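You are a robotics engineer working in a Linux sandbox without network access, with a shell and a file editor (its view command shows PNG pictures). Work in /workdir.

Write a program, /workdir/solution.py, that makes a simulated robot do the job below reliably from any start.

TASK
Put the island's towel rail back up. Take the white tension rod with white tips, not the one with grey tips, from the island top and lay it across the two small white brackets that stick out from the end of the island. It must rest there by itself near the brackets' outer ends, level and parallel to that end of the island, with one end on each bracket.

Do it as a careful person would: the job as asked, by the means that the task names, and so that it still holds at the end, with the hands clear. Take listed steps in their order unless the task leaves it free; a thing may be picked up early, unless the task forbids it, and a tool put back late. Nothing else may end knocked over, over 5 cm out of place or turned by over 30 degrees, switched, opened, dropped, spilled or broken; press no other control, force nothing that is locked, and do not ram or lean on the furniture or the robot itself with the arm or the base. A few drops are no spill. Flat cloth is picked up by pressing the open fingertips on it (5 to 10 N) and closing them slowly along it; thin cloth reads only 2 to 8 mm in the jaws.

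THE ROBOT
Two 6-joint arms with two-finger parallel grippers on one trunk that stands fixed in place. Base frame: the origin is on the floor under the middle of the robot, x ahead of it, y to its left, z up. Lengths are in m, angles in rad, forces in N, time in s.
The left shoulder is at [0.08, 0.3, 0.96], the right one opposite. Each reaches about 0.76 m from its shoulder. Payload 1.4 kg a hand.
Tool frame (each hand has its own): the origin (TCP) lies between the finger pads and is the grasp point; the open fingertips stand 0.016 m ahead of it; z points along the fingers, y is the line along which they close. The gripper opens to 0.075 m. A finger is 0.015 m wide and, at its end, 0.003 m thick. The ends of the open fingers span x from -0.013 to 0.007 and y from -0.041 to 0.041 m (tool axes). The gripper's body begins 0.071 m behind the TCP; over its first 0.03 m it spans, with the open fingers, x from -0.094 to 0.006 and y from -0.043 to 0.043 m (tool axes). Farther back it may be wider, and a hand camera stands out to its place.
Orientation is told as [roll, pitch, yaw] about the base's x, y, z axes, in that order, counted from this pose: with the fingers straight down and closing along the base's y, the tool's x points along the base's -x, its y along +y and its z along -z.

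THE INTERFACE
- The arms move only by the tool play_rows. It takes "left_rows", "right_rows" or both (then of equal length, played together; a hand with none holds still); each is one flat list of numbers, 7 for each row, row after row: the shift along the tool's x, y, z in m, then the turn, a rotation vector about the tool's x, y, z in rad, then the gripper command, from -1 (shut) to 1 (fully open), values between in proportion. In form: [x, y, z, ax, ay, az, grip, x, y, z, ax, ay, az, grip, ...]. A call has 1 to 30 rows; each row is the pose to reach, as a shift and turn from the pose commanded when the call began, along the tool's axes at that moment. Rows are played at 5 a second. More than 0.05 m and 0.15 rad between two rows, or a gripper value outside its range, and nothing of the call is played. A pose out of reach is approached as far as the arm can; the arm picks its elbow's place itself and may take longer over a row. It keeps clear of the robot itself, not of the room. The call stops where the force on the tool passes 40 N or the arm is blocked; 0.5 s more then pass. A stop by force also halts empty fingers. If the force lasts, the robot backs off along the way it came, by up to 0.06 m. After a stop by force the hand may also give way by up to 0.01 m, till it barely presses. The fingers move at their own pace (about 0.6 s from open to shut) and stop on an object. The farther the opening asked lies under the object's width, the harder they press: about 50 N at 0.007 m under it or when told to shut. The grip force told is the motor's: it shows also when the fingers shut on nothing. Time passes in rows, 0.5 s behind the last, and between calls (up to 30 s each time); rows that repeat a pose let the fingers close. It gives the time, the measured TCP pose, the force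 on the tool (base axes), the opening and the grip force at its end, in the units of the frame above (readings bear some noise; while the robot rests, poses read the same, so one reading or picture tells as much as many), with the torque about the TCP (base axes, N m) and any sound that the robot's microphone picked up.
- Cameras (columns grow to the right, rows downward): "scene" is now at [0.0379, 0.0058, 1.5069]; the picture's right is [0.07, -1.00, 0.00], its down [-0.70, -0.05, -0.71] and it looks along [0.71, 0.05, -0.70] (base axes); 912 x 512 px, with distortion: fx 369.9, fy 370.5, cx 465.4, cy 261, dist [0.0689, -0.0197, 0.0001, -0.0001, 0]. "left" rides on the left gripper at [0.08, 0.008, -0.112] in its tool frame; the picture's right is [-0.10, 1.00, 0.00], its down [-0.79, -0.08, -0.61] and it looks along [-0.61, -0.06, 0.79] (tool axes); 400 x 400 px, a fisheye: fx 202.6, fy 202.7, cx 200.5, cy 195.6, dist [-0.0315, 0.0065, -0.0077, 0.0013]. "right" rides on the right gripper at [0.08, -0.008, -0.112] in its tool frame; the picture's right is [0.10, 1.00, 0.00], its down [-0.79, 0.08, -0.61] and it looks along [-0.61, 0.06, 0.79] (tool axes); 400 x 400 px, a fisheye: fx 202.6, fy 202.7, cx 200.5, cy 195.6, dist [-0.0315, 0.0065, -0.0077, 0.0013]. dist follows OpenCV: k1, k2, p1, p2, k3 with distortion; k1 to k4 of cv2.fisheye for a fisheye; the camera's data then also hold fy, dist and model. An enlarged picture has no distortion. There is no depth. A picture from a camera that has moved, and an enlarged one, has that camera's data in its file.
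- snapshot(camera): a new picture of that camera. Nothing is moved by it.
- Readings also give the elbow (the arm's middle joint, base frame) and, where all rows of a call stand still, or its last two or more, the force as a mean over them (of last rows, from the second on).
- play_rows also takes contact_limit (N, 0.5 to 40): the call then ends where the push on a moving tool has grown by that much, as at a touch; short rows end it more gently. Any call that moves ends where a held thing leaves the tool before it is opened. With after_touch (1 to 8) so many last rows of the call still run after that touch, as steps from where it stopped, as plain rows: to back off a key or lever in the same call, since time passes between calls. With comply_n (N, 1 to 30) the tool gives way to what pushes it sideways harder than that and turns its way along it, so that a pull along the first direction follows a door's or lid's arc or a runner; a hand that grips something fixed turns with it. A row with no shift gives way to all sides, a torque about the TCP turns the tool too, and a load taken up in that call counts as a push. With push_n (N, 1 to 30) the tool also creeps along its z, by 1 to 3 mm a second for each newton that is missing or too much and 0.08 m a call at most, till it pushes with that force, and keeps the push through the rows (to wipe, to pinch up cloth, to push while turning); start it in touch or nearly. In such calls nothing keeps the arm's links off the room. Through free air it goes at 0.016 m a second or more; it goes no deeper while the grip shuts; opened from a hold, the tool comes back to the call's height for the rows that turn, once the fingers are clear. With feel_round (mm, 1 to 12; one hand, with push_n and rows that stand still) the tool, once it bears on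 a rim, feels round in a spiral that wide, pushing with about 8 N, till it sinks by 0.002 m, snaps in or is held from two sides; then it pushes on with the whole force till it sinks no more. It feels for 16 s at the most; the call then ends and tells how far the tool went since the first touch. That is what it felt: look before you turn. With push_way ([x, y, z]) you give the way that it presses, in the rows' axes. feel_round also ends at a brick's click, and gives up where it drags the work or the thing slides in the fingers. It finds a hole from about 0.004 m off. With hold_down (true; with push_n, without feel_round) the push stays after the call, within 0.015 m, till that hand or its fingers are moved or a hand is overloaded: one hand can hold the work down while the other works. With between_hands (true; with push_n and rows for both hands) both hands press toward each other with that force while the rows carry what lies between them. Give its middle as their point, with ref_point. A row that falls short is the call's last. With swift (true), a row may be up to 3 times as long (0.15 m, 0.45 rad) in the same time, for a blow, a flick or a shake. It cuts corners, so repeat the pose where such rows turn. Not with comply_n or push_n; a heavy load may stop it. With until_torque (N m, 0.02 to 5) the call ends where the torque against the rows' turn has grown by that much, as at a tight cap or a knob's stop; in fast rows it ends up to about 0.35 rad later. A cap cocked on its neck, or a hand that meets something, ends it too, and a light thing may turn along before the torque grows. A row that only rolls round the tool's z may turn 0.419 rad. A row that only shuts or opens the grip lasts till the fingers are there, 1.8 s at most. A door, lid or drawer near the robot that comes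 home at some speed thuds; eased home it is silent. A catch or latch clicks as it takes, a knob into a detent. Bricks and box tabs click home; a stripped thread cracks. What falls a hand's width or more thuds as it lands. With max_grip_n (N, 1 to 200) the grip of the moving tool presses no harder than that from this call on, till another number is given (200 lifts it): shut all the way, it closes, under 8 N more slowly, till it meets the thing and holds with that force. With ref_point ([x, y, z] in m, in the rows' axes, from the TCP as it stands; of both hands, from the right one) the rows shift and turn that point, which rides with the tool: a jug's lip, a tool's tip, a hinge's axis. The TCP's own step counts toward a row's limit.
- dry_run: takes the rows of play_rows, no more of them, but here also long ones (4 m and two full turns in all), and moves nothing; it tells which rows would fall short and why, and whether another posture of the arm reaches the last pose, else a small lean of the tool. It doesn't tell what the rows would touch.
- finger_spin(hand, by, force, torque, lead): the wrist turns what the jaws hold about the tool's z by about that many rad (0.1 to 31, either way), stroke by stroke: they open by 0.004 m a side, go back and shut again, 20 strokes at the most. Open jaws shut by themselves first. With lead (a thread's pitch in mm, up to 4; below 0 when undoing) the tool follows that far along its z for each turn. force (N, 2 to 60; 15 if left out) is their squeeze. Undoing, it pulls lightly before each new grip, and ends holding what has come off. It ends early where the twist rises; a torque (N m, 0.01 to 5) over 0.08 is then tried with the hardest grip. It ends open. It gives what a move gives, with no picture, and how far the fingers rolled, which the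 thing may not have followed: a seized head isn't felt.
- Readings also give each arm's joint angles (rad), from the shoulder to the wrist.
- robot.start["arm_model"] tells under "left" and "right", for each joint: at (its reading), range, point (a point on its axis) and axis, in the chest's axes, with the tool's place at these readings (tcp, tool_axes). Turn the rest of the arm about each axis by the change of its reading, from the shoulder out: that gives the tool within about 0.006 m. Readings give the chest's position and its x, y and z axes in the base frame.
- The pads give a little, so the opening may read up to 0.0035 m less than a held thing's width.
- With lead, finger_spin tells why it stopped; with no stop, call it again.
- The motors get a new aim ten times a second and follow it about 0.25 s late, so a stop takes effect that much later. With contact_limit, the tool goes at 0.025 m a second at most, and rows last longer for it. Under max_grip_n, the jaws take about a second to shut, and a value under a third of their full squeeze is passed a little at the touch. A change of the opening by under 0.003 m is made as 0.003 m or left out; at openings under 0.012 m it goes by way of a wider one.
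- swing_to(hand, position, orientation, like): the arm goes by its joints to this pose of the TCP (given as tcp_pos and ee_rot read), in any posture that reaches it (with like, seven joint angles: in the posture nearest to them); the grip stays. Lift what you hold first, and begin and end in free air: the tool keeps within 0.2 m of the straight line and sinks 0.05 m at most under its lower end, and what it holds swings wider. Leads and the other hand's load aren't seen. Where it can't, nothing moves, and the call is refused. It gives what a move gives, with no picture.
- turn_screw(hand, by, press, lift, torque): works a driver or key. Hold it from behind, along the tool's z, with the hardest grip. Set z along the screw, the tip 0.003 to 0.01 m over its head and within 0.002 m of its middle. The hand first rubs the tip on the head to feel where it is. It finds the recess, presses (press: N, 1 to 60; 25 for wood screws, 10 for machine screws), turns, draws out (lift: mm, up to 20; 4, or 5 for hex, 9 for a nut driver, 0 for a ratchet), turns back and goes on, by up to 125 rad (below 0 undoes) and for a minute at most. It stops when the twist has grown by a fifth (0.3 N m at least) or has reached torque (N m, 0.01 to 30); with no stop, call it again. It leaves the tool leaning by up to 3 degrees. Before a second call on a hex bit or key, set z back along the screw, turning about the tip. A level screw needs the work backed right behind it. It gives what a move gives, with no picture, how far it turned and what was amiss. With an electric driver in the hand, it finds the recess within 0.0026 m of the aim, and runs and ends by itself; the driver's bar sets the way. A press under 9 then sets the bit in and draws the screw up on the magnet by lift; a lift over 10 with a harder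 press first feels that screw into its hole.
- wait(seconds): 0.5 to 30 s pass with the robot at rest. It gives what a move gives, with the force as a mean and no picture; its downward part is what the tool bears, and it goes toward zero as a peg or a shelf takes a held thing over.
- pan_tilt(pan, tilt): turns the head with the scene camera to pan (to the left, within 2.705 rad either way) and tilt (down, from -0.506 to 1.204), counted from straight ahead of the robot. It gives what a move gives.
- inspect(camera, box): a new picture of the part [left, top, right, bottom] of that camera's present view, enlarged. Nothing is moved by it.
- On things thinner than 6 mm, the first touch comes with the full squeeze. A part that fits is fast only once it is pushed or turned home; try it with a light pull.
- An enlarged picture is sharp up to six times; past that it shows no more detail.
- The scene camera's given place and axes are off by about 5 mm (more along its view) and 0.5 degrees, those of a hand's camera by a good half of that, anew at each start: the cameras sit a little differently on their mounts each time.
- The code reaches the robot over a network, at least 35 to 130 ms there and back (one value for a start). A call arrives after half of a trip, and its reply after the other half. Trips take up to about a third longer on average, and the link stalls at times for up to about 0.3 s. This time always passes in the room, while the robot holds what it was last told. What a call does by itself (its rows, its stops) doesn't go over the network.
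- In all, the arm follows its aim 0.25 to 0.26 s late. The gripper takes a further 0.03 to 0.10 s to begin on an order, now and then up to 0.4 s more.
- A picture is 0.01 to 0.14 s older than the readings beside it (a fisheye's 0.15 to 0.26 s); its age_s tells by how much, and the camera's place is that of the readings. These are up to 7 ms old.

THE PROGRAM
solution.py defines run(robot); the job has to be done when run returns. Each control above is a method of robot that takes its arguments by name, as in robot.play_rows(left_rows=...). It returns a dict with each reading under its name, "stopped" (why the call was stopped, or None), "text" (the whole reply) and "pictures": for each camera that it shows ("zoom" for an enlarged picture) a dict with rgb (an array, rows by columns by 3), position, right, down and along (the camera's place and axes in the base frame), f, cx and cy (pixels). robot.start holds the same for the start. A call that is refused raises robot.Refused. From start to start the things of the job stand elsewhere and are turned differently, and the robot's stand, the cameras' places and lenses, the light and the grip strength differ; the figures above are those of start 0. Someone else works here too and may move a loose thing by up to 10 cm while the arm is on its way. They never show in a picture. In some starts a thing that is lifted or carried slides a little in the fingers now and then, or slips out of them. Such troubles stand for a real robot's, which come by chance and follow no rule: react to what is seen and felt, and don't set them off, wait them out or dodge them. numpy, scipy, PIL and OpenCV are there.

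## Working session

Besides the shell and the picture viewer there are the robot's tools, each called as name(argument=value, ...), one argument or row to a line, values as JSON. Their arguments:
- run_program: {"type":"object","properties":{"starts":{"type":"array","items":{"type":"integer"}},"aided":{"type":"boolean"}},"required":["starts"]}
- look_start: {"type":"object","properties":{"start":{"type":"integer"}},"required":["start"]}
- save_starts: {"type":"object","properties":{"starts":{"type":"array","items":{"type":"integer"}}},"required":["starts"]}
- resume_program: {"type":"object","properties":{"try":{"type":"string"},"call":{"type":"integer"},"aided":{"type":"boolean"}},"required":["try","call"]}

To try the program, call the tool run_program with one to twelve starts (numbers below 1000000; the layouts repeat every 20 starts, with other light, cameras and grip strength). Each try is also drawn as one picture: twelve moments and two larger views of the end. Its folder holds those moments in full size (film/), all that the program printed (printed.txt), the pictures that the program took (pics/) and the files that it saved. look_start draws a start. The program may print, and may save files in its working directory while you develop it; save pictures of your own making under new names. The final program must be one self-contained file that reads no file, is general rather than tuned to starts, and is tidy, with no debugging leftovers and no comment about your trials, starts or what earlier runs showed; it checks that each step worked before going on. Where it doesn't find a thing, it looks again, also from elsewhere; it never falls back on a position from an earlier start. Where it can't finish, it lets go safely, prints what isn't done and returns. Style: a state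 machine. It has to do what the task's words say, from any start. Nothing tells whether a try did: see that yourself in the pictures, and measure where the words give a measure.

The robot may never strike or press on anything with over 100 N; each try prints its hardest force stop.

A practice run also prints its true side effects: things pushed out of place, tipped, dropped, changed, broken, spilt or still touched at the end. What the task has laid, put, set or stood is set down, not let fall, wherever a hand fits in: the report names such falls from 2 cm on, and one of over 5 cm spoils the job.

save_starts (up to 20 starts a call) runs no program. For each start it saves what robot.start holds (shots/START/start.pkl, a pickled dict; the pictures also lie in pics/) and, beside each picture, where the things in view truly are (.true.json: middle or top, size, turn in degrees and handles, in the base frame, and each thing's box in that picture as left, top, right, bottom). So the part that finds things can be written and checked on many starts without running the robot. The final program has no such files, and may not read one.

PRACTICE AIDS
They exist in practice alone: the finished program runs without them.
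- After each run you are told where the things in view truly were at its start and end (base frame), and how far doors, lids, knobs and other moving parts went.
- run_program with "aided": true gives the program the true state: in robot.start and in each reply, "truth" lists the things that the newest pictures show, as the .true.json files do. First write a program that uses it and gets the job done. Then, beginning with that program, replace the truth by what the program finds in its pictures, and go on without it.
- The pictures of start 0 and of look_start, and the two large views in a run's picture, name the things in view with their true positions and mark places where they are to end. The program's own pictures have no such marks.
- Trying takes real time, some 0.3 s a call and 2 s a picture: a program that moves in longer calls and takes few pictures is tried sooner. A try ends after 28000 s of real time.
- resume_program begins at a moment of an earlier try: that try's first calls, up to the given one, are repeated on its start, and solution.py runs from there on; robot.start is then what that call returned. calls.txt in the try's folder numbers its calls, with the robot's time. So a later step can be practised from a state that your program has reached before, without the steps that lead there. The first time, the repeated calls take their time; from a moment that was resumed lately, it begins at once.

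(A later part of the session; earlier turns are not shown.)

run_program(
  starts=[1,3],
  aided=true,
)

```text
start 1: the program ran to its end; ended at 80 s after 69 calls; force stops 0; side effects: none; picture: runs/007_start1/film.png
truly, at the start (base frame, m): white-tipped tension rod middle [0.611, 0.007, 0.93], turned 122.0 degrees; sprung end of the white-tipped tension rod middle [0.511, 0.166, 0.93], slid to -0.0 (shut 0.0, open 0.05)
truly, at the end (base frame, m): white-tipped tension rod middle [0.611, 0.007, 0.93], turned 122.0 degrees; sprung end of the white-tipped tension rod middle [0.511, 0.166, 0.93], slid to -0.0 (shut 0.0, open 0.05); right island drawer middle [0.829, 0.019, 0.784], slid to 0.0 (shut 0.0, open 0.3)
truly, parts that move: sprung end of the white-tipped tension rod slides from 0 (shut) to 50 (open) mm: -0 at the start, -0 to -0 on the way, -0 at the end; right island drawer slides from 0 (shut) to 300 (open) mm: 0 at the start, 0 to 0 on the way, 0 at the end
        n40 pos [ 0.4474 -0.0394  0.9722] pos-aim [ 6.2728  2.0418 -3.2215] F [6.3, -3.2, 2.2] gap 0.0 rod [0.5813 0.0542 0.93   2.1322 0.    ]
above      n42 pos [ 0.4392 -0.0477  0.934 ] pos-aim [1.5854 3.3079 6.949 ] F [4.0, -1.6, 1.8] gap 0.0 rod [0.5813 0.0542 0.93   2.1322 0.    ]
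above guess-true [-0.1409 -0.115  -0.023  -0.566   0.003 ] fit-true [-0.1138 -0.1428 -0.003  -0.4252 -0.1384] 0.18 true inhand [ 0.1023  0.1312 -0.054 ] [ 0.6768 -0.6143 -0.4057]
close guess-true [-0.1416 -0.1152 -0.0345 -0.5667  0.0027] fit-true [-0.1357 -0.1219 -0.0469 -0.5745  0.1362] 0.13 true inhand [ 0.092   0.1419 -0.0631] [ 0.6454 -0.7188 -0.2582]
close      n55 pos [ 0.412  -0.0081  0.9128] pos-aim [ 0.6141  3.6001 -2.495 ] F [-2.3, 1.2, -1.0] gap 0.0 rod [0.5813 0.0542 0.93   2.1322 0.    ]
down       n56 pos [ 0.414  -0.0105  0.9137] pos-aim [2.6141 1.2001 2.405 ] F [0.3, -0.1, 1.1] gap 0.0 rod [0.5813 0.0542 0.93   2.1322 0.    ]
down       n57 pos [ 0.4151 -0.0106  0.9123] pos-aim [3.7141 1.1001 5.005 ] F [-1.1, -0.4, 1.0] gap 0.0 rod [0.5813 0.0542 0.93   2.1322 0.    ]
down       n58 pos [ 0.4157 -0.0112  0.911 ] pos-aim [4.3141 0.5001 7.705 ] F [0.3, -0.6, 1.8] gap 0.0 rod [0.5813 0.0542 0.93   2.1322 0.    ]
down       n59 pos [ 0.4148 -0.0112  0.906 ] pos-aim [3.4141 0.5001 6.705 ] F [0.9, -0.7, 1.1] gap 0.0 rod [0.5813 0.0542 0.93   2.1322 0.    ]
down       n60 pos [ 0.4148 -0.0103  0.9019] pos-aim [3.4141 1.4001 6.605 ] F [-0.4, -0.2, 1.2] gap 0.0 rod [0.5813 0.0542 0.93   2.1322 0.    ]
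down       n61 pos [ 0.4148 -0.0108  0.8974] pos-aim [3.4141 0.9001 6.105 ] F [-1.1, 1.1, 1.0] gap 0.0 rod [0.5813 0.0542 0.93   2.1322 0.    ]
down guess-true [-0.1377 -0.1179 -0.0496 -0.5699 -0.0157] fit-true [-0.1365 -0.1174 -0.0547 -0.6551  0.0426] 0.15 true inhand [ 0.0739  0.148  -0.0752] [ 0.5868 -0.7145 -0.3811]
loose      n65 pos [ 0.4152 -0.0114  0.8948] pos-aim [3.8141 0.3001 3.505 ] F [0.5, 0.6, 1.9] gap 0.0158 rod [0.5813 0.0542 0.93   2.1322 0.    ]
open       n66 pos [ 0.4149 -0.0112  0.8945] pos-aim [3.5141 0.5001 3.205 ] F [0.7, 0.4, 0.9] gap 0.0359 rod [0.5813 0.0542 0.93   2.1322 0.    ]
up         n67 pos [ 0.4129 -0.0094  0.9434] pos-aim [ 1.5141  2.3001 -7.895 ] F [0.1, -0.5, -2.8] gap 0.0359 rod [0.5813 0.0542 0.93   2.1322 0.    ]
end        n69 pos [ 0.4129 -0.0094  0.9434] pos-aim [ 1.5141  2.3001 -7.895 ] F [-0.1, -0.3, -2.1] gap 0.0359 rod [0.5813 0.0542 0.93   2.1322 0.    ]
final local [[ 0.1757 -0.0525  0.93  ]
 [-0.0393  0.2852  0.93  ]]

start 3: the program ran to its end; ended at 77 s after 64 calls; force stops 0; side effects: none; picture: runs/007_start3/film.png
truly, at the start (base frame, m): white-tipped tension rod middle [0.431, 0.487, 0.93], turned -64.0 degrees; right island drawer middle [0.573, 0.6, 0.784], slid to 0.0 (shut 0.0, open 0.3); sprung end of the white-tipped tension rod middle [0.513, 0.318, 0.93], slid to -0.0 (shut 0.0, open 0.05)
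truly, at the end (base frame, m): white-tipped tension rod middle [0.431, 0.487, 0.93], turned -64.0 degrees; sprung end of the white-tipped tension rod middle [0.513, 0.318, 0.93], slid to -0.0 (shut 0.0, open 0.05); right island drawer middle [0.573, 0.6, 0.784], slid to 0.0 (shut 0.0, open 0.3)
truly, parts that move: right island drawer slides from 0 (shut) to 300 (open) mm: 0 at the start, 0 to 0 on the way, 0 at the end; sprung end of the white-tipped tension rod slides from 0 (shut) to 50 (open) mm: -0 at the start, -0 to -0 on the way, -0 at the end
7  0.6635 -7.3725] F [5.7, -0.5, 0.5] gap 0.0 rod [ 0.4553  0.4369  0.93   -1.1191  0.    ]
above      n40 pos [0.3509 0.3033 0.9553] pos-aim [ 0.9876  0.0609 -2.8591] F [-1.2, 0.0, 2.1] gap 0.0 rod [ 0.4553  0.4369  0.93   -1.1191  0.    ]
above guess-true [-0.1079 -0.1671 -0.0208  0.3426  0.0055] fit-true [-0.0783 -0.1679 -0.0106  0.5848  0.1083] 0.15 true inhand [0.0354 0.1668 0.0178] [-0.9305 -0.2757  0.2412]
close guess-true [-0.1078 -0.1667 -0.0346  0.3411 -0.0005] fit-true [-0.1044 -0.1694 -0.0464  0.2876 -0.1103] 0.12 true inhand [ 0.0573  0.169  -0.0065] [-0.9881 -0.0369  0.1491]
close      n50 pos [0.3231 0.3132 0.9399] pos-aim [ 0.9628  0.6843 -7.8676] F [4.0, -1.1, -1.4] gap 0.0 rod [ 0.4553  0.4369  0.93   -1.1191  0.    ]
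down       n51 pos [0.3236 0.3129 0.9366] pos-aim [ 1.4628  0.3843 -7.1676] F [3.2, -1.0, 0.8] gap 0.0 rod [ 0.4553  0.4369  0.93   -1.1191  0.    ]
down       n52 pos [0.3242 0.3134 0.9338] pos-aim [ 2.0628  0.8843 -5.9676] F [2.8, 0.6, 1.8] gap 0.0 rod [ 0.4553  0.4369  0.93   -1.1191  0.    ]
down       n53 pos [0.3235 0.3133 0.9304] pos-aim [ 1.3628  0.7843 -5.3676] F [2.2, -0.5, 1.8] gap 0.0 rod [ 0.4553  0.4369  0.93   -1.1191  0.    ]
down       n54 pos [0.3242 0.313  0.9275] pos-aim [ 2.0628  0.4843 -4.2676] F [-0.1, -0.7, 1.6] gap 0.0 rod [ 0.4553  0.4369  0.93   -1.1191  0.    ]
down       n55 pos [0.3245 0.3131 0.9244] pos-aim [ 2.3628  0.5843 -3.3676] F [0.2, -0.8, 1.8] gap 0.0 rod [ 0.4553  0.4369  0.93   -1.1191  0.    ]
down       n56 pos [0.3247 0.3133 0.9208] pos-aim [ 2.5628  0.7843 -2.9676] F [-0.4, -1.2, 1.8] gap 0.0 rod [ 0.4553  0.4369  0.93   -1.1191  0.    ]
down guess-true [-0.1061 -0.1658 -0.0558  0.3386  0.0169] fit-true [-0.1025 -0.1549 -0.0624  0.41    0.0782] 0.12 true inhand [ 0.0362  0.1757 -0.0153] [-0.9609 -0.0873  0.2629]
loose      n60 pos [0.3246 0.3132 0.9203] pos-aim [ 2.4628  0.6843 -3.4676] F [-0.8, -0.1, 1.8] gap 0.0161 rod [ 0.4553  0.4369  0.93   -1.1191  0.    ]
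open       n61 pos [0.3245 0.3133 0.9202] pos-aim [ 2.3628  0.7843 -3.5676] F [-0.1, -0.2, 1.6] gap 0.036 rod [ 0.4553  0.4369  0.93   -1.1191  0.    ]
up         n62 pos [0.3227 0.313  0.9726] pos-aim [  0.5628   0.4843 -11.1676] F [1.9, 0.1, -1.0] gap 0.036 rod [ 0.4553  0.4369  0.93   -1.1191  0.    ]
end        n64 pos [0.3227 0.313  0.9726] pos-aim [  0.5628   0.4843 -11.1676] F [1.4, -0.2, -1.5] gap 0.036 rod [ 0.4553  0.4369  0.93   -1.1191  0.    ]
final local [[ 0.1895  0.2293  0.93  ]
 [ 0.0563 -0.1483  0.93  ]]
```

```bash
cd /workdir && ls && wc -l parts/*.py dev/exp1.py && cat dev/build.sh && cat dev/exp1.py
```

```text
dev
parts
pics
runs
shots
solution.py
start0
view
   53 parts/a_head.py
   83 parts/b_kin.py
  110 parts/c_view.py
   86 parts/d_island.py
  105 parts/e_rod.py
   91 parts/f_plan.py
  106 parts/g_robot.py
   98 dev/exp1.py
  732 total
cd /workdir; python3 - "$@" <<'PY'
import sys,glob
fs=sorted(glob.glob('parts/[a-g]_*.py'))+sys.argv[1:]
open('solution.py','w').write('\n\n\n'.join(open(f).read().strip('\n') for f in fs)+'\n')
PY
python3 -c "import ast;ast.parse(open('/workdir/solution.py').read())"
import pickle
np.set_printoptions(precision=4, suppress=True, linewidth=160)
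class Spy:
    def __init__(s, robot): s.r=robot; s.start=robot.start; s.Refused=robot.Refused; s.last=None; s.truth=None; s.n=0
    def __getattr__(s, name):
        def call(**kw):
            rep=getattr(s.r,name)(**kw); s.n+=1
            if "clock" in rep: s.last=rep
            if rep.get("truth"): s.truth=rep["truth"]
            if rep.get("stopped"): print("  [stop]", s.n, rep["stopped"], {k:v for k,v in rep.items() if 'left' not in k and 'right' not in k and k not in ('text','truth','pictures','chest axes','chest position','stopped','head pan, tilt')})
            return rep
        return call
    def rod(s):
        t=[x for x in s.truth if x['name']=='white-tipped tension rod']; e=[x for x in s.truth if x['name'].startswith('sprung')]
        if not t: return np.full(5,np.nan)
        c=np.array(t[0]['centre'])
        if e: a=unit(np.array(e[0]['centre'])-c)
        else: y=np.radians(t[0]['yaw']); a=np.array([np.cos(y),np.sin(y),0])
        return rod_at(c+0.0557*a,a)
def show(tag, spy, arm):
    print(f"{tag:10s} n{spy.n} pos", arm.pos, "pos-aim", (arm.pos-arm.aim[0])*1e3, "F", spy.last[arm.name+"_force"], "gap", arm.gap, "rod", spy.rod())
def run(robot):
    robot=Spy(robot); log=[]
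    arms=[Arm(robot,"left"),Arm(robot,"right")]; head=Head(robot)
    for a in arms:
        a.shift(max(0.99-a.pos[2],0)*UP,step=0.03)
        a.swing(np.r_[a.joints[0],PARK_JOINTS[1:]],PARK_JOINTS)
    rough=search_island(head.look())
    head.turn_to(rough.point([0.05,0,TOP_Z]))
    head.look()
    over=head.zoom(rough.point([[x,y,TOP_Z] for x in (-0.12,0.25) for y in (TOP_LEFT,TOP_RIGHT)]),0.02)
    close=[head.zoom(rough.point([[-0.11,y,0.8],[0.02,y,TOP_Z]]),0.02) for y in (BRACKET_Y,-BRACKET_Y)]
    island,head.mount_error=fit_island(rough,over,close)
    print("island",island.origin,island.heading,head.mount_error)
    lines=sorted(pale_lines(head.look(),island),key=lambda l:np.hypot(*l[:2]))
    for line in lines:
        v=head.zoom(rod_points(line,[-0.3,0.3]),0.02)
        rod,q=rod_on_line(v,line); print("rod",rod,q,tip_brightness(v,rod),rod-robot.rod())
        if q>0.5: break
    plan=plan_transfer(arms,rod,island,head.eye); arm=plan.arm
    print("plan",arm.name,plan.along,np.degrees([plan.lean,plan.pick[4],plan.rest[4]]))
    pos,rot=plan.pose(plan.pick); back=turn_about(UP,plan.pick[3])@turn_about(X,plan.pick[4])@UP
    q1=arm.model.solve(pos+HOVER*back,rot)[0][0]
    arm.opening=0.045
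    arm.swing(np.r_[q1[0],PARK_JOINTS[1:]],q1)
    show("hover",robot,arm)
    seen=rod
    for h,sg,bl in ((0.02,[0.01,0.012,0.008,0.06,0.06],(8,4,2,1)),(0.02,[0.003,0.004,0.005,0.03,0.03],(4,2,1))):
        arm.shift(np.zeros(3)); v=arm.look()
        seen,q=fit_rod([v],seen,sg,bl); print("hand view",seen-rod,q)
        stage=np.r_[rod_points(seen,plan.along),seen[3]+plan.facing,plan.pick[4]]
        pos,rot=plan.pose(stage)
        arm.settle(pos+h*back,rot); show("near",robot,arm)
    vs=head.zoom_on_rod(rod,0.02)
    r2,q=fit_rod(vs,rod,[0.002,0.002,0.001,0.005,0.003],(3,1.5,1),arm.hides); print("recheck",r2-rod,q)
    print("nominal z",pos[2])
    arm.shift(-0.035*back,step=0.004,contact_limit=6); show("touch",robot,arm); print(robot.last["text"][:900])
    robot.wait(seconds=0.5); arm.read(robot.last); show("waited",robot,arm)
    arm.play([arm.aim]*8,[0.035,0.026,0.018,0.012,0,0,0,0]); show("closed",robot,arm)
    v=arm.look(); held,q=fit_rod([v],seen,[0.003,0.004,0.005,0.03,0.03],(4,2,1)); print("in hand",(rod_points(held,plan.along)-arm.pos)@arm.rot,q)
    vs=head.zoom_on_rod(rod,0.02)
    rod,q=fit_rod(vs,rod,[0.004,0.005,0.001,0.02,0.005],(6,3,1.5,1),arm.hides); print("gripped",rod-robot.rod(),q)
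    def inhand(rod): return (rod[:3]-arm.pos)@arm.rot, rod_axis(rod)@arm.rot
    m,a=inhand(rod)
    def expect(): return rod_at(arm.pos+arm.rot@m, arm.rot@a)
    def measure(tag):
        g=expect(); vs=[head.zoom(rod_ends(g),0.04)]+head.zoom_on_rod(g,0.03)
        r,q=fit_rod(vs,g,[0.008,0.008,0.006,0.05,0.05],(10,5,3,1.5,1),arm.hides); t=robot.rod()
        print(tag,"guess-true",g-t,"fit-true",r-t,round(q,2),"true inhand",*inhand(t))
        log.append(dict(tag=tag,n=robot.n,guess=g,fit=r,true=t,joints=arm.joints,pos=arm.pos,rot=arm.rot,arm=arm.name,island=(*island.origin[:2],island.heading),mount=head.mount_error))
        pickle.dump(log,open("log.pkl","wb")); return r
    measure("lying")
    arm.shift(LIFT*UP); show("lifted",robot,arm)
    route=plan.route()
    def carry(s0,s1):
        ps=[plan.pose(s) for s in np.linspace(s0,s1,80)]
        d=arm.aim[0]-ps[0][0]; w=turn_of(arm.aim[1]@ps[0][1].T)
        ps=[(p+d*(1-t),turn(w*(1-t))@r) for t,(p,r) in zip(np.linspace(0,1,80),ps)]
        ps=thin_out(ps,arm.aim,0.018); return arm.play(ps+ps[-1:])
    carry(route[0],route[1]); show("edge",robot,arm); m,a=inhand(measure("edge"))
    carry(route[1],route[2]); show("out",robot,arm)
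    def bring(r,h):
        goal=plan.rod(plan.rest); goal[2]+=h
        spin=np.cross(rod_axis(r),rod_axis(goal))
        p=goal[:3]+turn(spin)@(arm.pos-r[:3])
        arm.settle(p,turn(spin)@arm.rot,0.0015)
    bring(expect(),0.025); show("above",robot,arm)
    r=measure("above"); m,a=inhand(r); bring(r,0.012)
    r=measure("close"); m,a=inhand(r); bring(r,0.010); show("close",robot,arm)
    for i in range(6):
        st=arm.shift(-0.004*UP,step=0.004); show("down",robot,arm)
        if robot.rod()[2]<RESTING_Z+0.001 and arm.pos[2]-arm.aim[0][2]>0.005: break
    measure("down")
    arm.play([arm.aim]*6,[0.008,0.012,0.016,0.016,0.016,0.016]); show("loose",robot,arm)
    arm.play([arm.aim]*6,[0.02,0.024,0.028,0.032,0.036,0.036]); show("open",robot,arm)
    arm.shift(0.06*UP); show("up",robot,arm)
    robot.wait(seconds=3); head.zoom(rod_ends(plan.rod(plan.rest)),0.04); show("end",robot,arm)
    print("final local",island.local(rod_ends(robot.rod())))
```

```bash
cd /workdir && cat parts/a_head.py parts/b_kin.py parts/c_view.py
```

```text
"""Lays the white-tipped tension rod across the two brackets on the island's end.

The head camera finds the island, its brackets and the rod by fitting their outlines to picture edges.
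One hand picks the rod up, guided by its own camera, and sets it down under the head camera's eye.
"""
import cv2
import numpy as np
from scipy.spatial.transform import Rotation

# The island, in its own frame: x runs in from the top's end, y to the left from midway between the brackets.
TOP_Z, TOP_UNDERSIDE_Z = 0.921, 0.9005
TOP_LEFT, TOP_RIGHT, TOP_SEAM = 0.2359, -0.4715, -0.245
BRACKET_Y, BRACKET_HALF_WIDTH, BRACKET_END = 0.1936, 0.0072, -0.0945
BRACKET_Z, BRACKET_UNDERSIDE_Z = 0.875, 0.7906
REST_X = BRACKET_END + 0.023

# The rod. Its profile runs from the thick end: from, radius, to, radius, number of outline points.
ROD_HALF, CAP_RADIUS, TUBE_RADIUS = 0.2002, 0.0083, 0.006
ROD_PROFILE = [(0.002, 0.0083, 0.0113, 0.0083, 4), (0.0113, 0.0083, 0.0188, 0.0064, 3),
               (0.022, 0.006, 0.263, 0.006, 50),
               (0.2663, 0.0064, 0.2702, 0.008, 3), (0.2702, 0.008, 0.2854, 0.008, 6),
               (0.2854, 0.008, 0.2892, 0.007, 3), (0.292, 0.0041, 0.379, 0.0041, 20),
               (0.3816, 0.0064, 0.3891, 0.0083, 3), (0.3891, 0.0083, 0.3984, 0.0083, 4)]
BALANCE_POINT = -0.02
LYING_Z, RESTING_Z = TOP_Z + CAP_RADIUS, BRACKET_Z + CAP_RADIUS

# The robot.
FULL_GAP, FINGER_THICKNESS = 0.075, 0.003
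FINGERTIP_CORNERS = np.array([[-0.013, 0, 0.016], [0.007, 0, 0.016]])
PARK_JOINTS = np.array([-1.6, -0.05, 1.5, 1.4, np.pi / 2, 0.0])
FINGERS_DOWN = np.diag([-1.0, 1.0, -1.0])
X, Y, UP = np.eye(3)


def unit(vector):
    vector = np.asarray(vector, float)
    return vector / np.linalg.norm(vector, axis=-1, keepdims=True)


def turn(vector):
    return Rotation.from_rotvec(vector).as_matrix()


def turn_about(axis, angle):
    return turn(np.multiply.outer(angle, axis))


def turn_of(matrix):
    return Rotation.from_matrix(matrix).as_rotvec()


def wrap(angle, period=2 * np.pi):
    return (angle + period / 2) % period - period / 2
class Kinematics:
    """Closed-form model of one arm: a turntable, three pitch joints and two wrist joints."""

    NEUTRAL = np.array([0, 0, np.pi / 2, np.pi / 2, np.pi / 2, 0])
    REAL = [0, 1, 3, 4, 5, 6]

    def __init__(self, model, chest):
        at = np.array(model["at"])[self.REAL]
        self.limits = np.array(model["range"])[self.REAL]
        points = np.array(model["point"])[self.REAL] + chest
        axes = unit(np.array(model["axis"])[self.REAL])
        tcp = np.array(model["tcp"]) + chest
        for j in range(6):
            rot = turn(axes[j] * (self.NEUTRAL[j] - at[j]))
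            points[j + 1:] = (points[j + 1:] - points[j]) @ rot.T + points[j]
            axes[j + 1:] = axes[j + 1:] @ rot.T
            tcp = rot @ (tcp - points[j]) + points[j]
        self.base, self.shoulder = points[0], points[1]
        wrist = np.array([points[5][0], points[5][1], points[4][2]])
        self.upper, self.fore = points[2] - points[1], points[3] - points[2]
        self.neck, self.hand = wrist - points[3], tcp - wrist
        self.signs = np.sign([axes[0][2], axes[4][0], axes[5][2]])

    def chain(self, q):
        """Shoulder, elbow, wrist pitch joint, wrist centre and TCP, and the tool's axes."""
        d = np.asarray(q) - self.NEUTRAL
        rot = turn(UP * self.signs[0] * d[0])
        points = [self.base + rot @ (self.shoulder - self.base)]
        for angle, link in zip(d[1:4], (self.upper, self.fore, self.neck)):
            rot = rot @ turn([0, angle, 0])
            points.append(points[-1] + rot @ link)
        rot = rot @ turn([self.signs[1] * d[4], 0, 0]) @ turn(UP * self.signs[2] * d[5])
        points.append(points[-1] + rot @ self.hand)
        return np.array(points), rot @ FINGERS_DOWN

    def pose(self, q):
        points, rot = self.chain(q)
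        return points[-1], rot

    def capsules(self, q):
        """The arm's bulk as segments with radii; the first three are its base, upper arm and elbow."""
        (shoulder, elbow, pitch, wrist, tcp), rot = self.chain(q)
        hand = np.array([[-0.043, 0, -0.09], [-0.03, -0.05, -0.08], [-0.03, 0.05, -0.08], [-0.003, 0, 0.005],
                         [0.08, 0, -0.115]]) @ rot.T + tcp
        parts = [(self.base - 0.05 * UP, shoulder, 0.05), (shoulder, elbow, 0.04), (elbow, elbow + 0.06 * UP, 0.055),
                 (elbow + 0.055 * UP, pitch, 0.035), (pitch, wrist, 0.045), (wrist, hand[0], 0.035),
                 (hand[1], hand[2], 0.035), (hand[0], hand[3], 0.022), (wrist, hand[4], 0.02)]
        return [np.array(column) for column in zip(*parts)]

    def hides(self, q, eye, points):
        starts, ends, radii = self.capsules(q)
        return (segment_distance(eye, points[:, None], starts, ends) < radii).any(1)

    def solve(self, pos, rot):
        """Joint angles for poses (N x 3, N x 3 x 3), and the least room left to any limit (rad)."""
        rot = np.reshape(rot, (-1, 3, 3)) @ FINGERS_DOWN
        wrist = np.reshape(pos, (-1, 3)) - rot @ self.hand - self.base
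        heading = np.arctan2(wrist[:, 1], wrist[:, 0])
        local = turn(-heading[:, None] * UP) @ rot
        pitch = np.arctan2(local[:, 0, 2], local[:, 2, 2])
        side = -np.arcsin(np.clip(local[:, 1, 2], -1, 1))
        roll = np.arctan2(local[:, 1, 0], local[:, 1, 1])
        upper, fore, neck, shoulder = (v[2] + 1j * v[0] for v in
                                       (self.upper, self.fore, self.neck, self.shoulder - self.base))
        span = wrist[:, 2] + 1j * np.hypot(wrist[:, 0], wrist[:, 1]) - shoulder - neck * np.exp(1j * pitch)
        cosine = (abs(span) ** 2 - abs(upper) ** 2 - abs(fore) ** 2) / (2 * abs(upper) * abs(fore))
        bend = np.arccos(np.clip(cosine, -1, 1))
        elbow = bend - np.angle(fore / upper)
        lift = np.angle(span / (upper + fore * np.exp(1j * elbow)))
        q = self.NEUTRAL + np.stack([heading * self.signs[0], lift, elbow, pitch - lift - elbow,
                                     side * self.signs[1], roll * self.signs[2]], 1)
        room = np.minimum(q - self.limits[:, 0], self.limits[:, 1] - q).min(1)
        return q, np.minimum(room, np.where(abs(cosine) < 1, bend - 0.35, -abs(cosine)))


def segment_distance(a0, a1, b0, b1):
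    """Least distance between segments; the arguments broadcast over their leading axes."""
    u, v, w = a1 - a0, b1 - b0, a0 - b0
    uu, uv, vv, uw, vw = ((p * q).sum(-1) for p, q in ((u, u), (u, v), (v, v), (u, w), (v, w)))
    s = np.clip((uv * vw - vv * uw) / (uu * vv - uv * uv + 1e-12), 0, 1)
    t = np.clip((uv * s + vw) / (vv + 1e-12), 0, 1)
    s = np.clip((uv * t - uw) / (uu + 1e-12), 0, 1)
    return np.linalg.norm(w + s[..., None] * u - t[..., None] * v, axis=-1)
class View:
    """A picture with its camera. mount_error is a turn and a shift that correct the camera's given pose."""

    def __init__(self, data, mount_error=np.zeros(6)):
        self.rgb = np.asarray(data["rgb"], np.float32)
        self.position = data["position"] + mount_error[3:]
        self.axes = np.array([data["right"], data["down"], data["along"]]) @ turn(mount_error[:3]).T
        self.focal = np.array([data["f"], data.get("fy", data["f"])])
        self.centre = np.array([data["cx"], data["cy"]])
        self.model, self.dist = data.get("model"), data.get("dist")
        self.size = np.array(self.rgb.shape[1::-1])
        self.fields = {}

    def project(self, points):
        c = (np.asarray(points, float) - self.position) @ self.axes.T
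        radius = np.hypot(c[..., 0], c[..., 1]) + 1e-12
        angle = np.minimum(np.arctan2(radius, c[..., 2]), 1.5)
        if self.model == "fisheye":
            angle = np.minimum(angle, 1.3)
            spread = angle * np.polyval([*self.dist[::-1], 1], angle ** 2)
        elif self.model:
            spread = np.tan(angle)
            spread = spread * np.polyval([self.dist[4], self.dist[1], self.dist[0], 1], np.minimum(spread ** 2, 3))
        else:
            spread = np.tan(angle)
        return c[..., :2] * (spread / radius)[..., None] * self.focal + self.centre

    def shows(self, pixels, margin=1):
        return ((pixels >= margin) & (pixels <= self.size - 1 - margin)).all(-1)

    def colours(self, pixels):
        """Colours at pixels (rows x columns x 2), NaN outside the picture."""
        colours = cv2.remap(self.rgb, pixels.astype(np.float32), None, cv2.INTER_LINEAR)
        colours[~self.shows(pixels)] = np.nan
        return colours

    def edge_field(self, blur):
        """Edges spread over `blur` pixels: doubled direction, brightness slope and warmth slope, each saturating."""
        if not self.fields:
            image = cv2.GaussianBlur(self.rgb, (0, 0), 1.0)
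            gx, gy = (cv2.Sobel(image, cv2.CV_32F, *order, scale=1 / 8) for order in ((1, 0), (0, 1)))
            xx, yy, xy = (gx * gx).sum(2), (gy * gy).sum(2), (gx * gy).sum(2)
            scale = (xx + yy + 20 + 1.5 * cv2.GaussianBlur(xx + yy, (0, 0), 2.0))[..., None]
            slopes = np.dstack([g @ np.float32(mix) for mix in ([0.58, 0.58, 0.58], [0.71, 0, -0.71]) for g in (gx, gy)])
            self.fields[0] = np.dstack([np.dstack([yy - xx, -2 * xy]) / scale, 0.6 * slopes / np.sqrt(scale)])
        if blur not in self.fields:
            self.fields[blur] = cv2.GaussianBlur(self.fields[0], (0, 0), blur) * np.float32(np.hypot(1.6, blur))
        return self.fields[blur]


# What an outline expects on its inner side (to the left of its tangent): any change, brighter, warmer.
NO_EDGE, ANY_EDGE, BRIGHT_EDGE, WOOD_EDGE = (0, 0, 0), (1, 0, 0), (0.4, 0.7, 0), (0.4, 0, 0.8)


class Match:
    """An outline laid over pictures, linear in its parameters (counted in standard deviations)."""

    def __init__(self, outline, views, params, sigma, hidden):
        self.parts = []
        for view in views:
            points, tangents, kinds = outline(params, view.position)
            pixels = view.project(points)
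            tx, ty = unit(view.project(points + 1e-4 * tangents) - pixels).T
            wanted = np.stack([tx * tx - ty * ty, 2 * tx * ty, ty, -tx, ty, -tx], 1) * np.repeat(kinds, 2, 1)
            keep = view.shows(pixels, 3) & kinds.any(1) & ~hidden(view.position, points)
            if keep.any():
                slopes = [(view.project(outline(params + 0.01 * step, view.position)[0]) - pixels)[keep] / 0.01
                          for step in np.diag(sigma)]
                self.parts.append((view, keep, pixels[keep], np.reshape(slopes, (len(sigma), 2 * keep.sum())),
                                   wanted[keep].astype(np.float32)))

    def values(self, steps, blur):
        """How well each outline point lies on an edge, one array for each picture."""
        for view, _, pixels, slopes, wanted in self.parts:
            moved = (pixels + (steps @ slopes).reshape(len(steps), -1, 2)).astype(np.float32)
            field = cv2.remap(view.edge_field(blur), moved, None, cv2.INTER_LINEAR)
            yield np.einsum("tpc,pc->tp", field, wanted)

    def score(self, steps, blur):
        return sum((v.sum(1) for v in self.values(steps, blur)), np.zeros(len(steps)))


def nothing_hidden(eye, points):
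    return np.zeros(len(points), bool)


def fit_outline(outline, views, prior, sigma, blurs, hidden=nothing_hidden, start=None, spread=1.0):
    """The parameters at which the outline best lies on the pictures' edges, searched coarse to fine."""
    random = np.random.default_rng(0)
    prior, sigma = np.asarray(prior, float), np.asarray(sigma, float)
    mean = np.zeros(len(sigma)) if start is None else (start - prior) / sigma
    cover = np.eye(len(sigma)) * spread ** 2
    for blur in blurs:
        match, anchor = Match(outline, views, prior + mean * sigma, sigma, hidden), mean
        for _ in range(5):
            tries = random.multivariate_normal(mean, cover, 1200)
            scores = match.score(tries - anchor, blur) - 0.5 * (tries ** 2).sum(1)
            best = tries[np.argsort(scores)[-60:]]
            cover = 0.25 * cover + (best - mean).T @ (best - mean) / len(best)
            mean = best[-20:].mean(0)
    return prior + mean * sigma


def support(outline, views, params, hidden=nothing_hidden):
    """For each outline point, how clear an edge the pictures show there (NaN where none shows it)."""
    match = Match(outline, views, params, np.full(len(params), 1e-3), hidden)
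    found = np.full(len(outline(params, views[0].position)[0]), np.nan)
    for values, part in zip(match.values(np.zeros((1, len(params))), 1.0), match.parts):
        found[part[1]] = np.fmax(found[part[1]], values[0])
    return found
```

```bash
cd /workdir && cat parts/d_island.py parts/e_rod.py
```

```text
def woodiness(colours):
    return (colours[..., 0] - colours[..., 2]) / (colours.sum(-1) + 30)


def level_grid(origin, heading, xs, ys):
    rot = turn_about(UP, heading)
    return np.asarray(origin, float) + xs[:, None, None] * rot[:, 0] + ys[None, :, None] * rot[:, 1]


class Island:
    def __init__(self, x, y, heading):
        self.origin, self.heading, self.rot = np.array([x, y, 0]), heading, turn_about(UP, heading)

    def point(self, local):
        return self.origin + np.asarray(local, float) @ self.rot.T

    def local(self, points):
        return (points - self.origin) @ self.rot

    def is_over_top(self, points):
        local = self.local(points)
        return (local[..., 0] > 0) & (local[..., 1] < TOP_LEFT) & (local[..., 1] > TOP_RIGHT)


def strip_mean(sums, cell, x0, x1, y0, y1):
    """For each cell of a summed-area table, the mean over a rectangle beside it (NaN if little of it is seen)."""
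    rows, columns = (np.arange(n - 1) for n in sums.shape[:2])
    r0, r1 = (np.clip(rows + round(x / cell), 0, len(rows)) for x in (x0, x1))
    c0, c1 = (np.clip(columns + round(y / cell), 0, len(columns)) for y in (y0, y1))
    band = sums[r1] - sums[r0]
    total, seen = np.moveaxis(band[:, c1] - band[:, c0], -1, 0)
    return np.where(seen > 0.3 * (x1 - x0) * (y1 - y0) / cell ** 2, total / np.maximum(seen, 1), np.nan)


def search_island(view):
    """A rough place of the island, from the end and the two sides of its wooden top, or None."""
    cell, band, depth = 0.008, 0.032, 0.28
    xs, ys = np.arange(0.1, 1.5, cell), np.arange(-1.2, 1.2, cell)
    best, island = 0.1, None
    for heading in np.radians(np.arange(-90, 91, 2.5)):
        grid = level_grid(TOP_Z * UP, heading, xs, ys)
        wood = woodiness(view.colours(view.project(grid)))
        sums = cv2.integral(np.dstack([np.nan_to_num(wood), np.isfinite(wood)]).astype(np.float64))
        borders = [((0, band, TOP_RIGHT, TOP_LEFT), (-band, 0, TOP_RIGHT, TOP_LEFT)),
                   ((0, depth, TOP_LEFT - band, TOP_LEFT), (0, depth, TOP_LEFT, TOP_LEFT + band)),
                   ((0, depth, TOP_RIGHT, TOP_RIGHT + band), (0, depth, TOP_RIGHT - band, TOP_RIGHT))]
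        steps = np.nan_to_num([strip_mean(sums, cell, *inner) - strip_mean(sums, cell, *outer)
                               for inner, outer in borders])
        score = steps.mean(0) + steps.min(0)
        if score.max() > best:
            best, island = score.max(), Island(*grid[np.unravel_index(score.argmax(), score.shape)][:2], heading)
    return island


def island_outline(params, eye):
    """Edges of the brackets (their tops first) and of the top. params: x, y, heading, the camera's mount error."""
    island = Island(*params[:3])
    eye_y = island.local(eye)[1]
    tops, lines = [], []
    for middle in (BRACKET_Y, -BRACKET_Y):
        for side in (1, -1):
            y, low = middle + side * BRACKET_HALF_WIDTH, BRACKET_UNDERSIDE_Z
            tops.append(([-0.045 + 0.04 * side, y, BRACKET_Z], [-0.045 - 0.04 * side, y, BRACKET_Z], 24, BRIGHT_EDGE))
            lines.append(([BRACKET_END, y, BRACKET_Z - 0.012], [BRACKET_END, y, low + 0.012], 10, ANY_EDGE))
            lines.append(([BRACKET_END + 0.012, y, low], [-0.04, y, low], 8,
                          ANY_EDGE if side * (eye_y - y) > 0.08 else NO_EDGE))
    for z, count, kind in ((TOP_UNDERSIDE_Z, 60, WOOD_EDGE), (TOP_Z - 0.0043, 30, BRIGHT_EDGE)):
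        lines.append(([0, TOP_LEFT - 0.01, z], [0, TOP_RIGHT + 0.01, z], count, kind))
    for y, side in ((TOP_LEFT, 1), (TOP_RIGHT, -1)):
        x0, x1, rim, seam = 0.155 + 0.145 * side, 0.155 - 0.145 * side, TOP_Z - 0.0013, TOP_SEAM - 0.002 * side
        z = TOP_UNDERSIDE_Z if side * (eye_y - y) > 0 else rim
        lines += [([x0, y, z], [x1, y, z], 30, WOOD_EDGE), ([x0, seam, rim], [x1, seam, rim], 15, BRIGHT_EDGE)]
    starts, ends, counts, kinds = zip(*tops, *lines)
    points = island.point(np.vstack([np.linspace(*line) for line in zip(starts, ends, counts)]))
    tangents = np.repeat(unit(np.subtract(ends, starts)), counts, 0) @ island.rot.T
    return (points - eye - params[6:]) @ turn(params[3:6]) + eye, tangents, np.repeat(kinds, counts, 0)


def fit_island(rough, overview, close_ups):
    """The island and the camera's mount error, or None if the brackets aren't seen where they belong."""
    prior = np.r_[rough.point([0.008, 0, 0])[:2], rough.heading, np.zeros(6)]
    sigma = [0.014, 0.014, 0.025, 0.007, 0.007, 0.007, 0.005, 0.005, 0.006]
    params = fit_outline(island_outline, [overview], prior, sigma, (6, 3, 1.5))
    params = fit_outline(island_outline, [overview, *close_ups], prior, sigma, (3, 1.5, 1), start=params, spread=0.2)
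    bracket_tops = np.nan_to_num(support(island_outline, close_ups, params)[:96]).reshape(2, -1)
    return (Island(*params[:3]), params[3:]) if bracket_tops.mean(1).min() > 0.3 else None
def rod_axis(rod):
    """A rod is (x, y, z of its middle, heading, slope); its axis points to the thin end."""
    return np.array([np.cos(rod[3]) * np.cos(rod[4]), np.sin(rod[3]) * np.cos(rod[4]), np.sin(rod[4])])


def rod_at(middle, axis):
    return np.r_[middle, np.arctan2(axis[1], axis[0]), np.arcsin(axis[2])]


def rod_points(rod, along):
    return rod[:3] + np.multiply.outer(along, rod_axis(rod))


def rod_ends(rod):
    return rod_points(rod, [-ROD_HALF, ROD_HALF])


def sample_profile():
    columns = []
    for s0, r0, s1, r1, count in ROD_PROFILE:
        t = (np.arange(count) + 0.5) / count
        columns.append([s0 + t * (s1 - s0) - ROD_HALF, r0 + t * (r1 - r0), np.full(count, (r1 - r0) / (s1 - s0))])
    return np.hstack(columns)


PROFILE_ALONG, PROFILE_RADIUS, PROFILE_SLOPE = sample_profile()


def rod_outline(rod, eye):
    """The rod's silhouette as seen from the eye: its two sides and the rims of its two ends."""
    axis = rod_axis(rod)
    eye_along = (eye - rod[:3]) @ axis
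    to_eye = eye - rod[:3] - eye_along * axis
    toward = unit(to_eye)
    across = np.cross(axis, toward)
    sine = np.clip((PROFILE_SLOPE * (eye_along - PROFILE_ALONG) + PROFILE_RADIUS) / np.linalg.norm(to_eye), -1, 1)
    points, tangents, seen = [], [], []
    for side in (1, -1):
        radial = np.outer(side * np.sqrt(1 - sine ** 2), across) + np.outer(sine, toward)
        points.append(rod_points(rod, PROFILE_ALONG) + PROFILE_RADIUS[:, None] * radial)
        tangents.append(side * (axis + PROFILE_SLOPE[:, None] * radial))
        seen.append(abs(sine) < 0.9)
    angles = np.linspace(-0.9, 0.9, 9)[:, None]
    for end in (-1, 1):
        bulge = -np.sign(end * eye_along - ROD_HALF) * toward
        points.append(rod_points(rod, end * ROD_HALF) + 0.0079 * (np.sin(angles) * across + np.cos(angles) * bulge))
        tangents.append(end * (np.sin(angles) * bulge - np.cos(angles) * across))
        seen.append(np.ones(len(angles)))
    return np.vstack(points), np.vstack(tangents), np.outer(np.hstack(seen), BRIGHT_EDGE)


def fit_rod(views, guess, sigma, blurs, hidden=nothing_hidden):
    """The rod near a guess, and how clearly it is seen. sigma: along, across, up, heading, slope."""
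    frame = turn_about(UP, guess[3])

    def placed(offset):
        return guess + np.r_[frame @ offset[:3], offset[3:]]

    rod = placed(fit_outline(lambda offset, eye: rod_outline(placed(offset), eye), views, np.zeros(5), sigma, blurs,
                             hidden))
    found = support(rod_outline, views, rod, hidden)
    return rod, np.nansum(found) / max(np.isfinite(found).sum(), 30)


def pale_lines(view, island):
    """Thin pale lines on the island's top, each as a level rod that lies somewhere along it."""
    span = np.arange(-0.62, 0.62, 0.004)
    found = []
    for heading in np.radians(np.arange(0, 180, 2.0)):
        grid = level_grid(island.point([0.3, -0.11, LYING_Z]), heading, span, span)
        wood = np.nan_to_num(woodiness(view.colours(view.project(grid))))
        ridge = np.clip(np.minimum(np.roll(wood, 4, 1), np.roll(wood, -4, 1)) - wood, 0, 0.2)
        line = cv2.blur((ridge * island.is_over_top(grid)).astype(np.float32), (1, 60))
        for _ in range(3):
            row, column = np.unravel_index(line.argmax(), line.shape)
            found.append((line[row, column], np.r_[grid[row, column], heading, 0]))
            line[:, max(column - 8, 0):column + 9] = 0
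    found.sort(key=lambda item: -item[0])
    lines = []
    for strength, rod in found:
        if strength > max(0.04, 0.4 * found[0][0]) and all(
                segment_distance(rod[:3], rod[:3], *rod_ends(other)) > 0.04 for other in lines):
            lines.append(rod)
    return lines[:4]


def rod_on_line(view, line):
    """The rod that best fits a line on the top, slid along it and either way round."""
    sigma, fits = [0.004, 0.005, 0.001, 0.02, 0.003], []
    for flip in (0, np.pi):
        rod = fit_rod([view], line + [0, 0, 0, flip, 0], sigma, (3, 1.5))[0]
        slid = [np.r_[rod_points(rod, shift), rod[3:]] for shift in np.arange(-0.18, 0.18, 0.003)]
        rod = max(slid, key=lambda r: np.nansum(support(rod_outline, [view], r)))
        fits.append(fit_rod([view], rod, np.multiply(sigma, 0.5), (2, 1)))
    return max(fits, key=lambda fit: fit[1])


def tip_brightness(view, rod):
    """The caps' brightness relative to the tube's: near 1 for white tips, much less for grey ones."""
    def brightness(along):
        pixels = view.project(rod_points(rod, along))
        return np.nanmedian(view.colours(pixels[None]).sum(-1))

    cap = np.linspace(ROD_HALF - 0.012, ROD_HALF - 0.004, 7)
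    return (brightness(cap) + brightness(-cap)) / 2 / brightness(np.linspace(-0.17, 0.05, 40))
```

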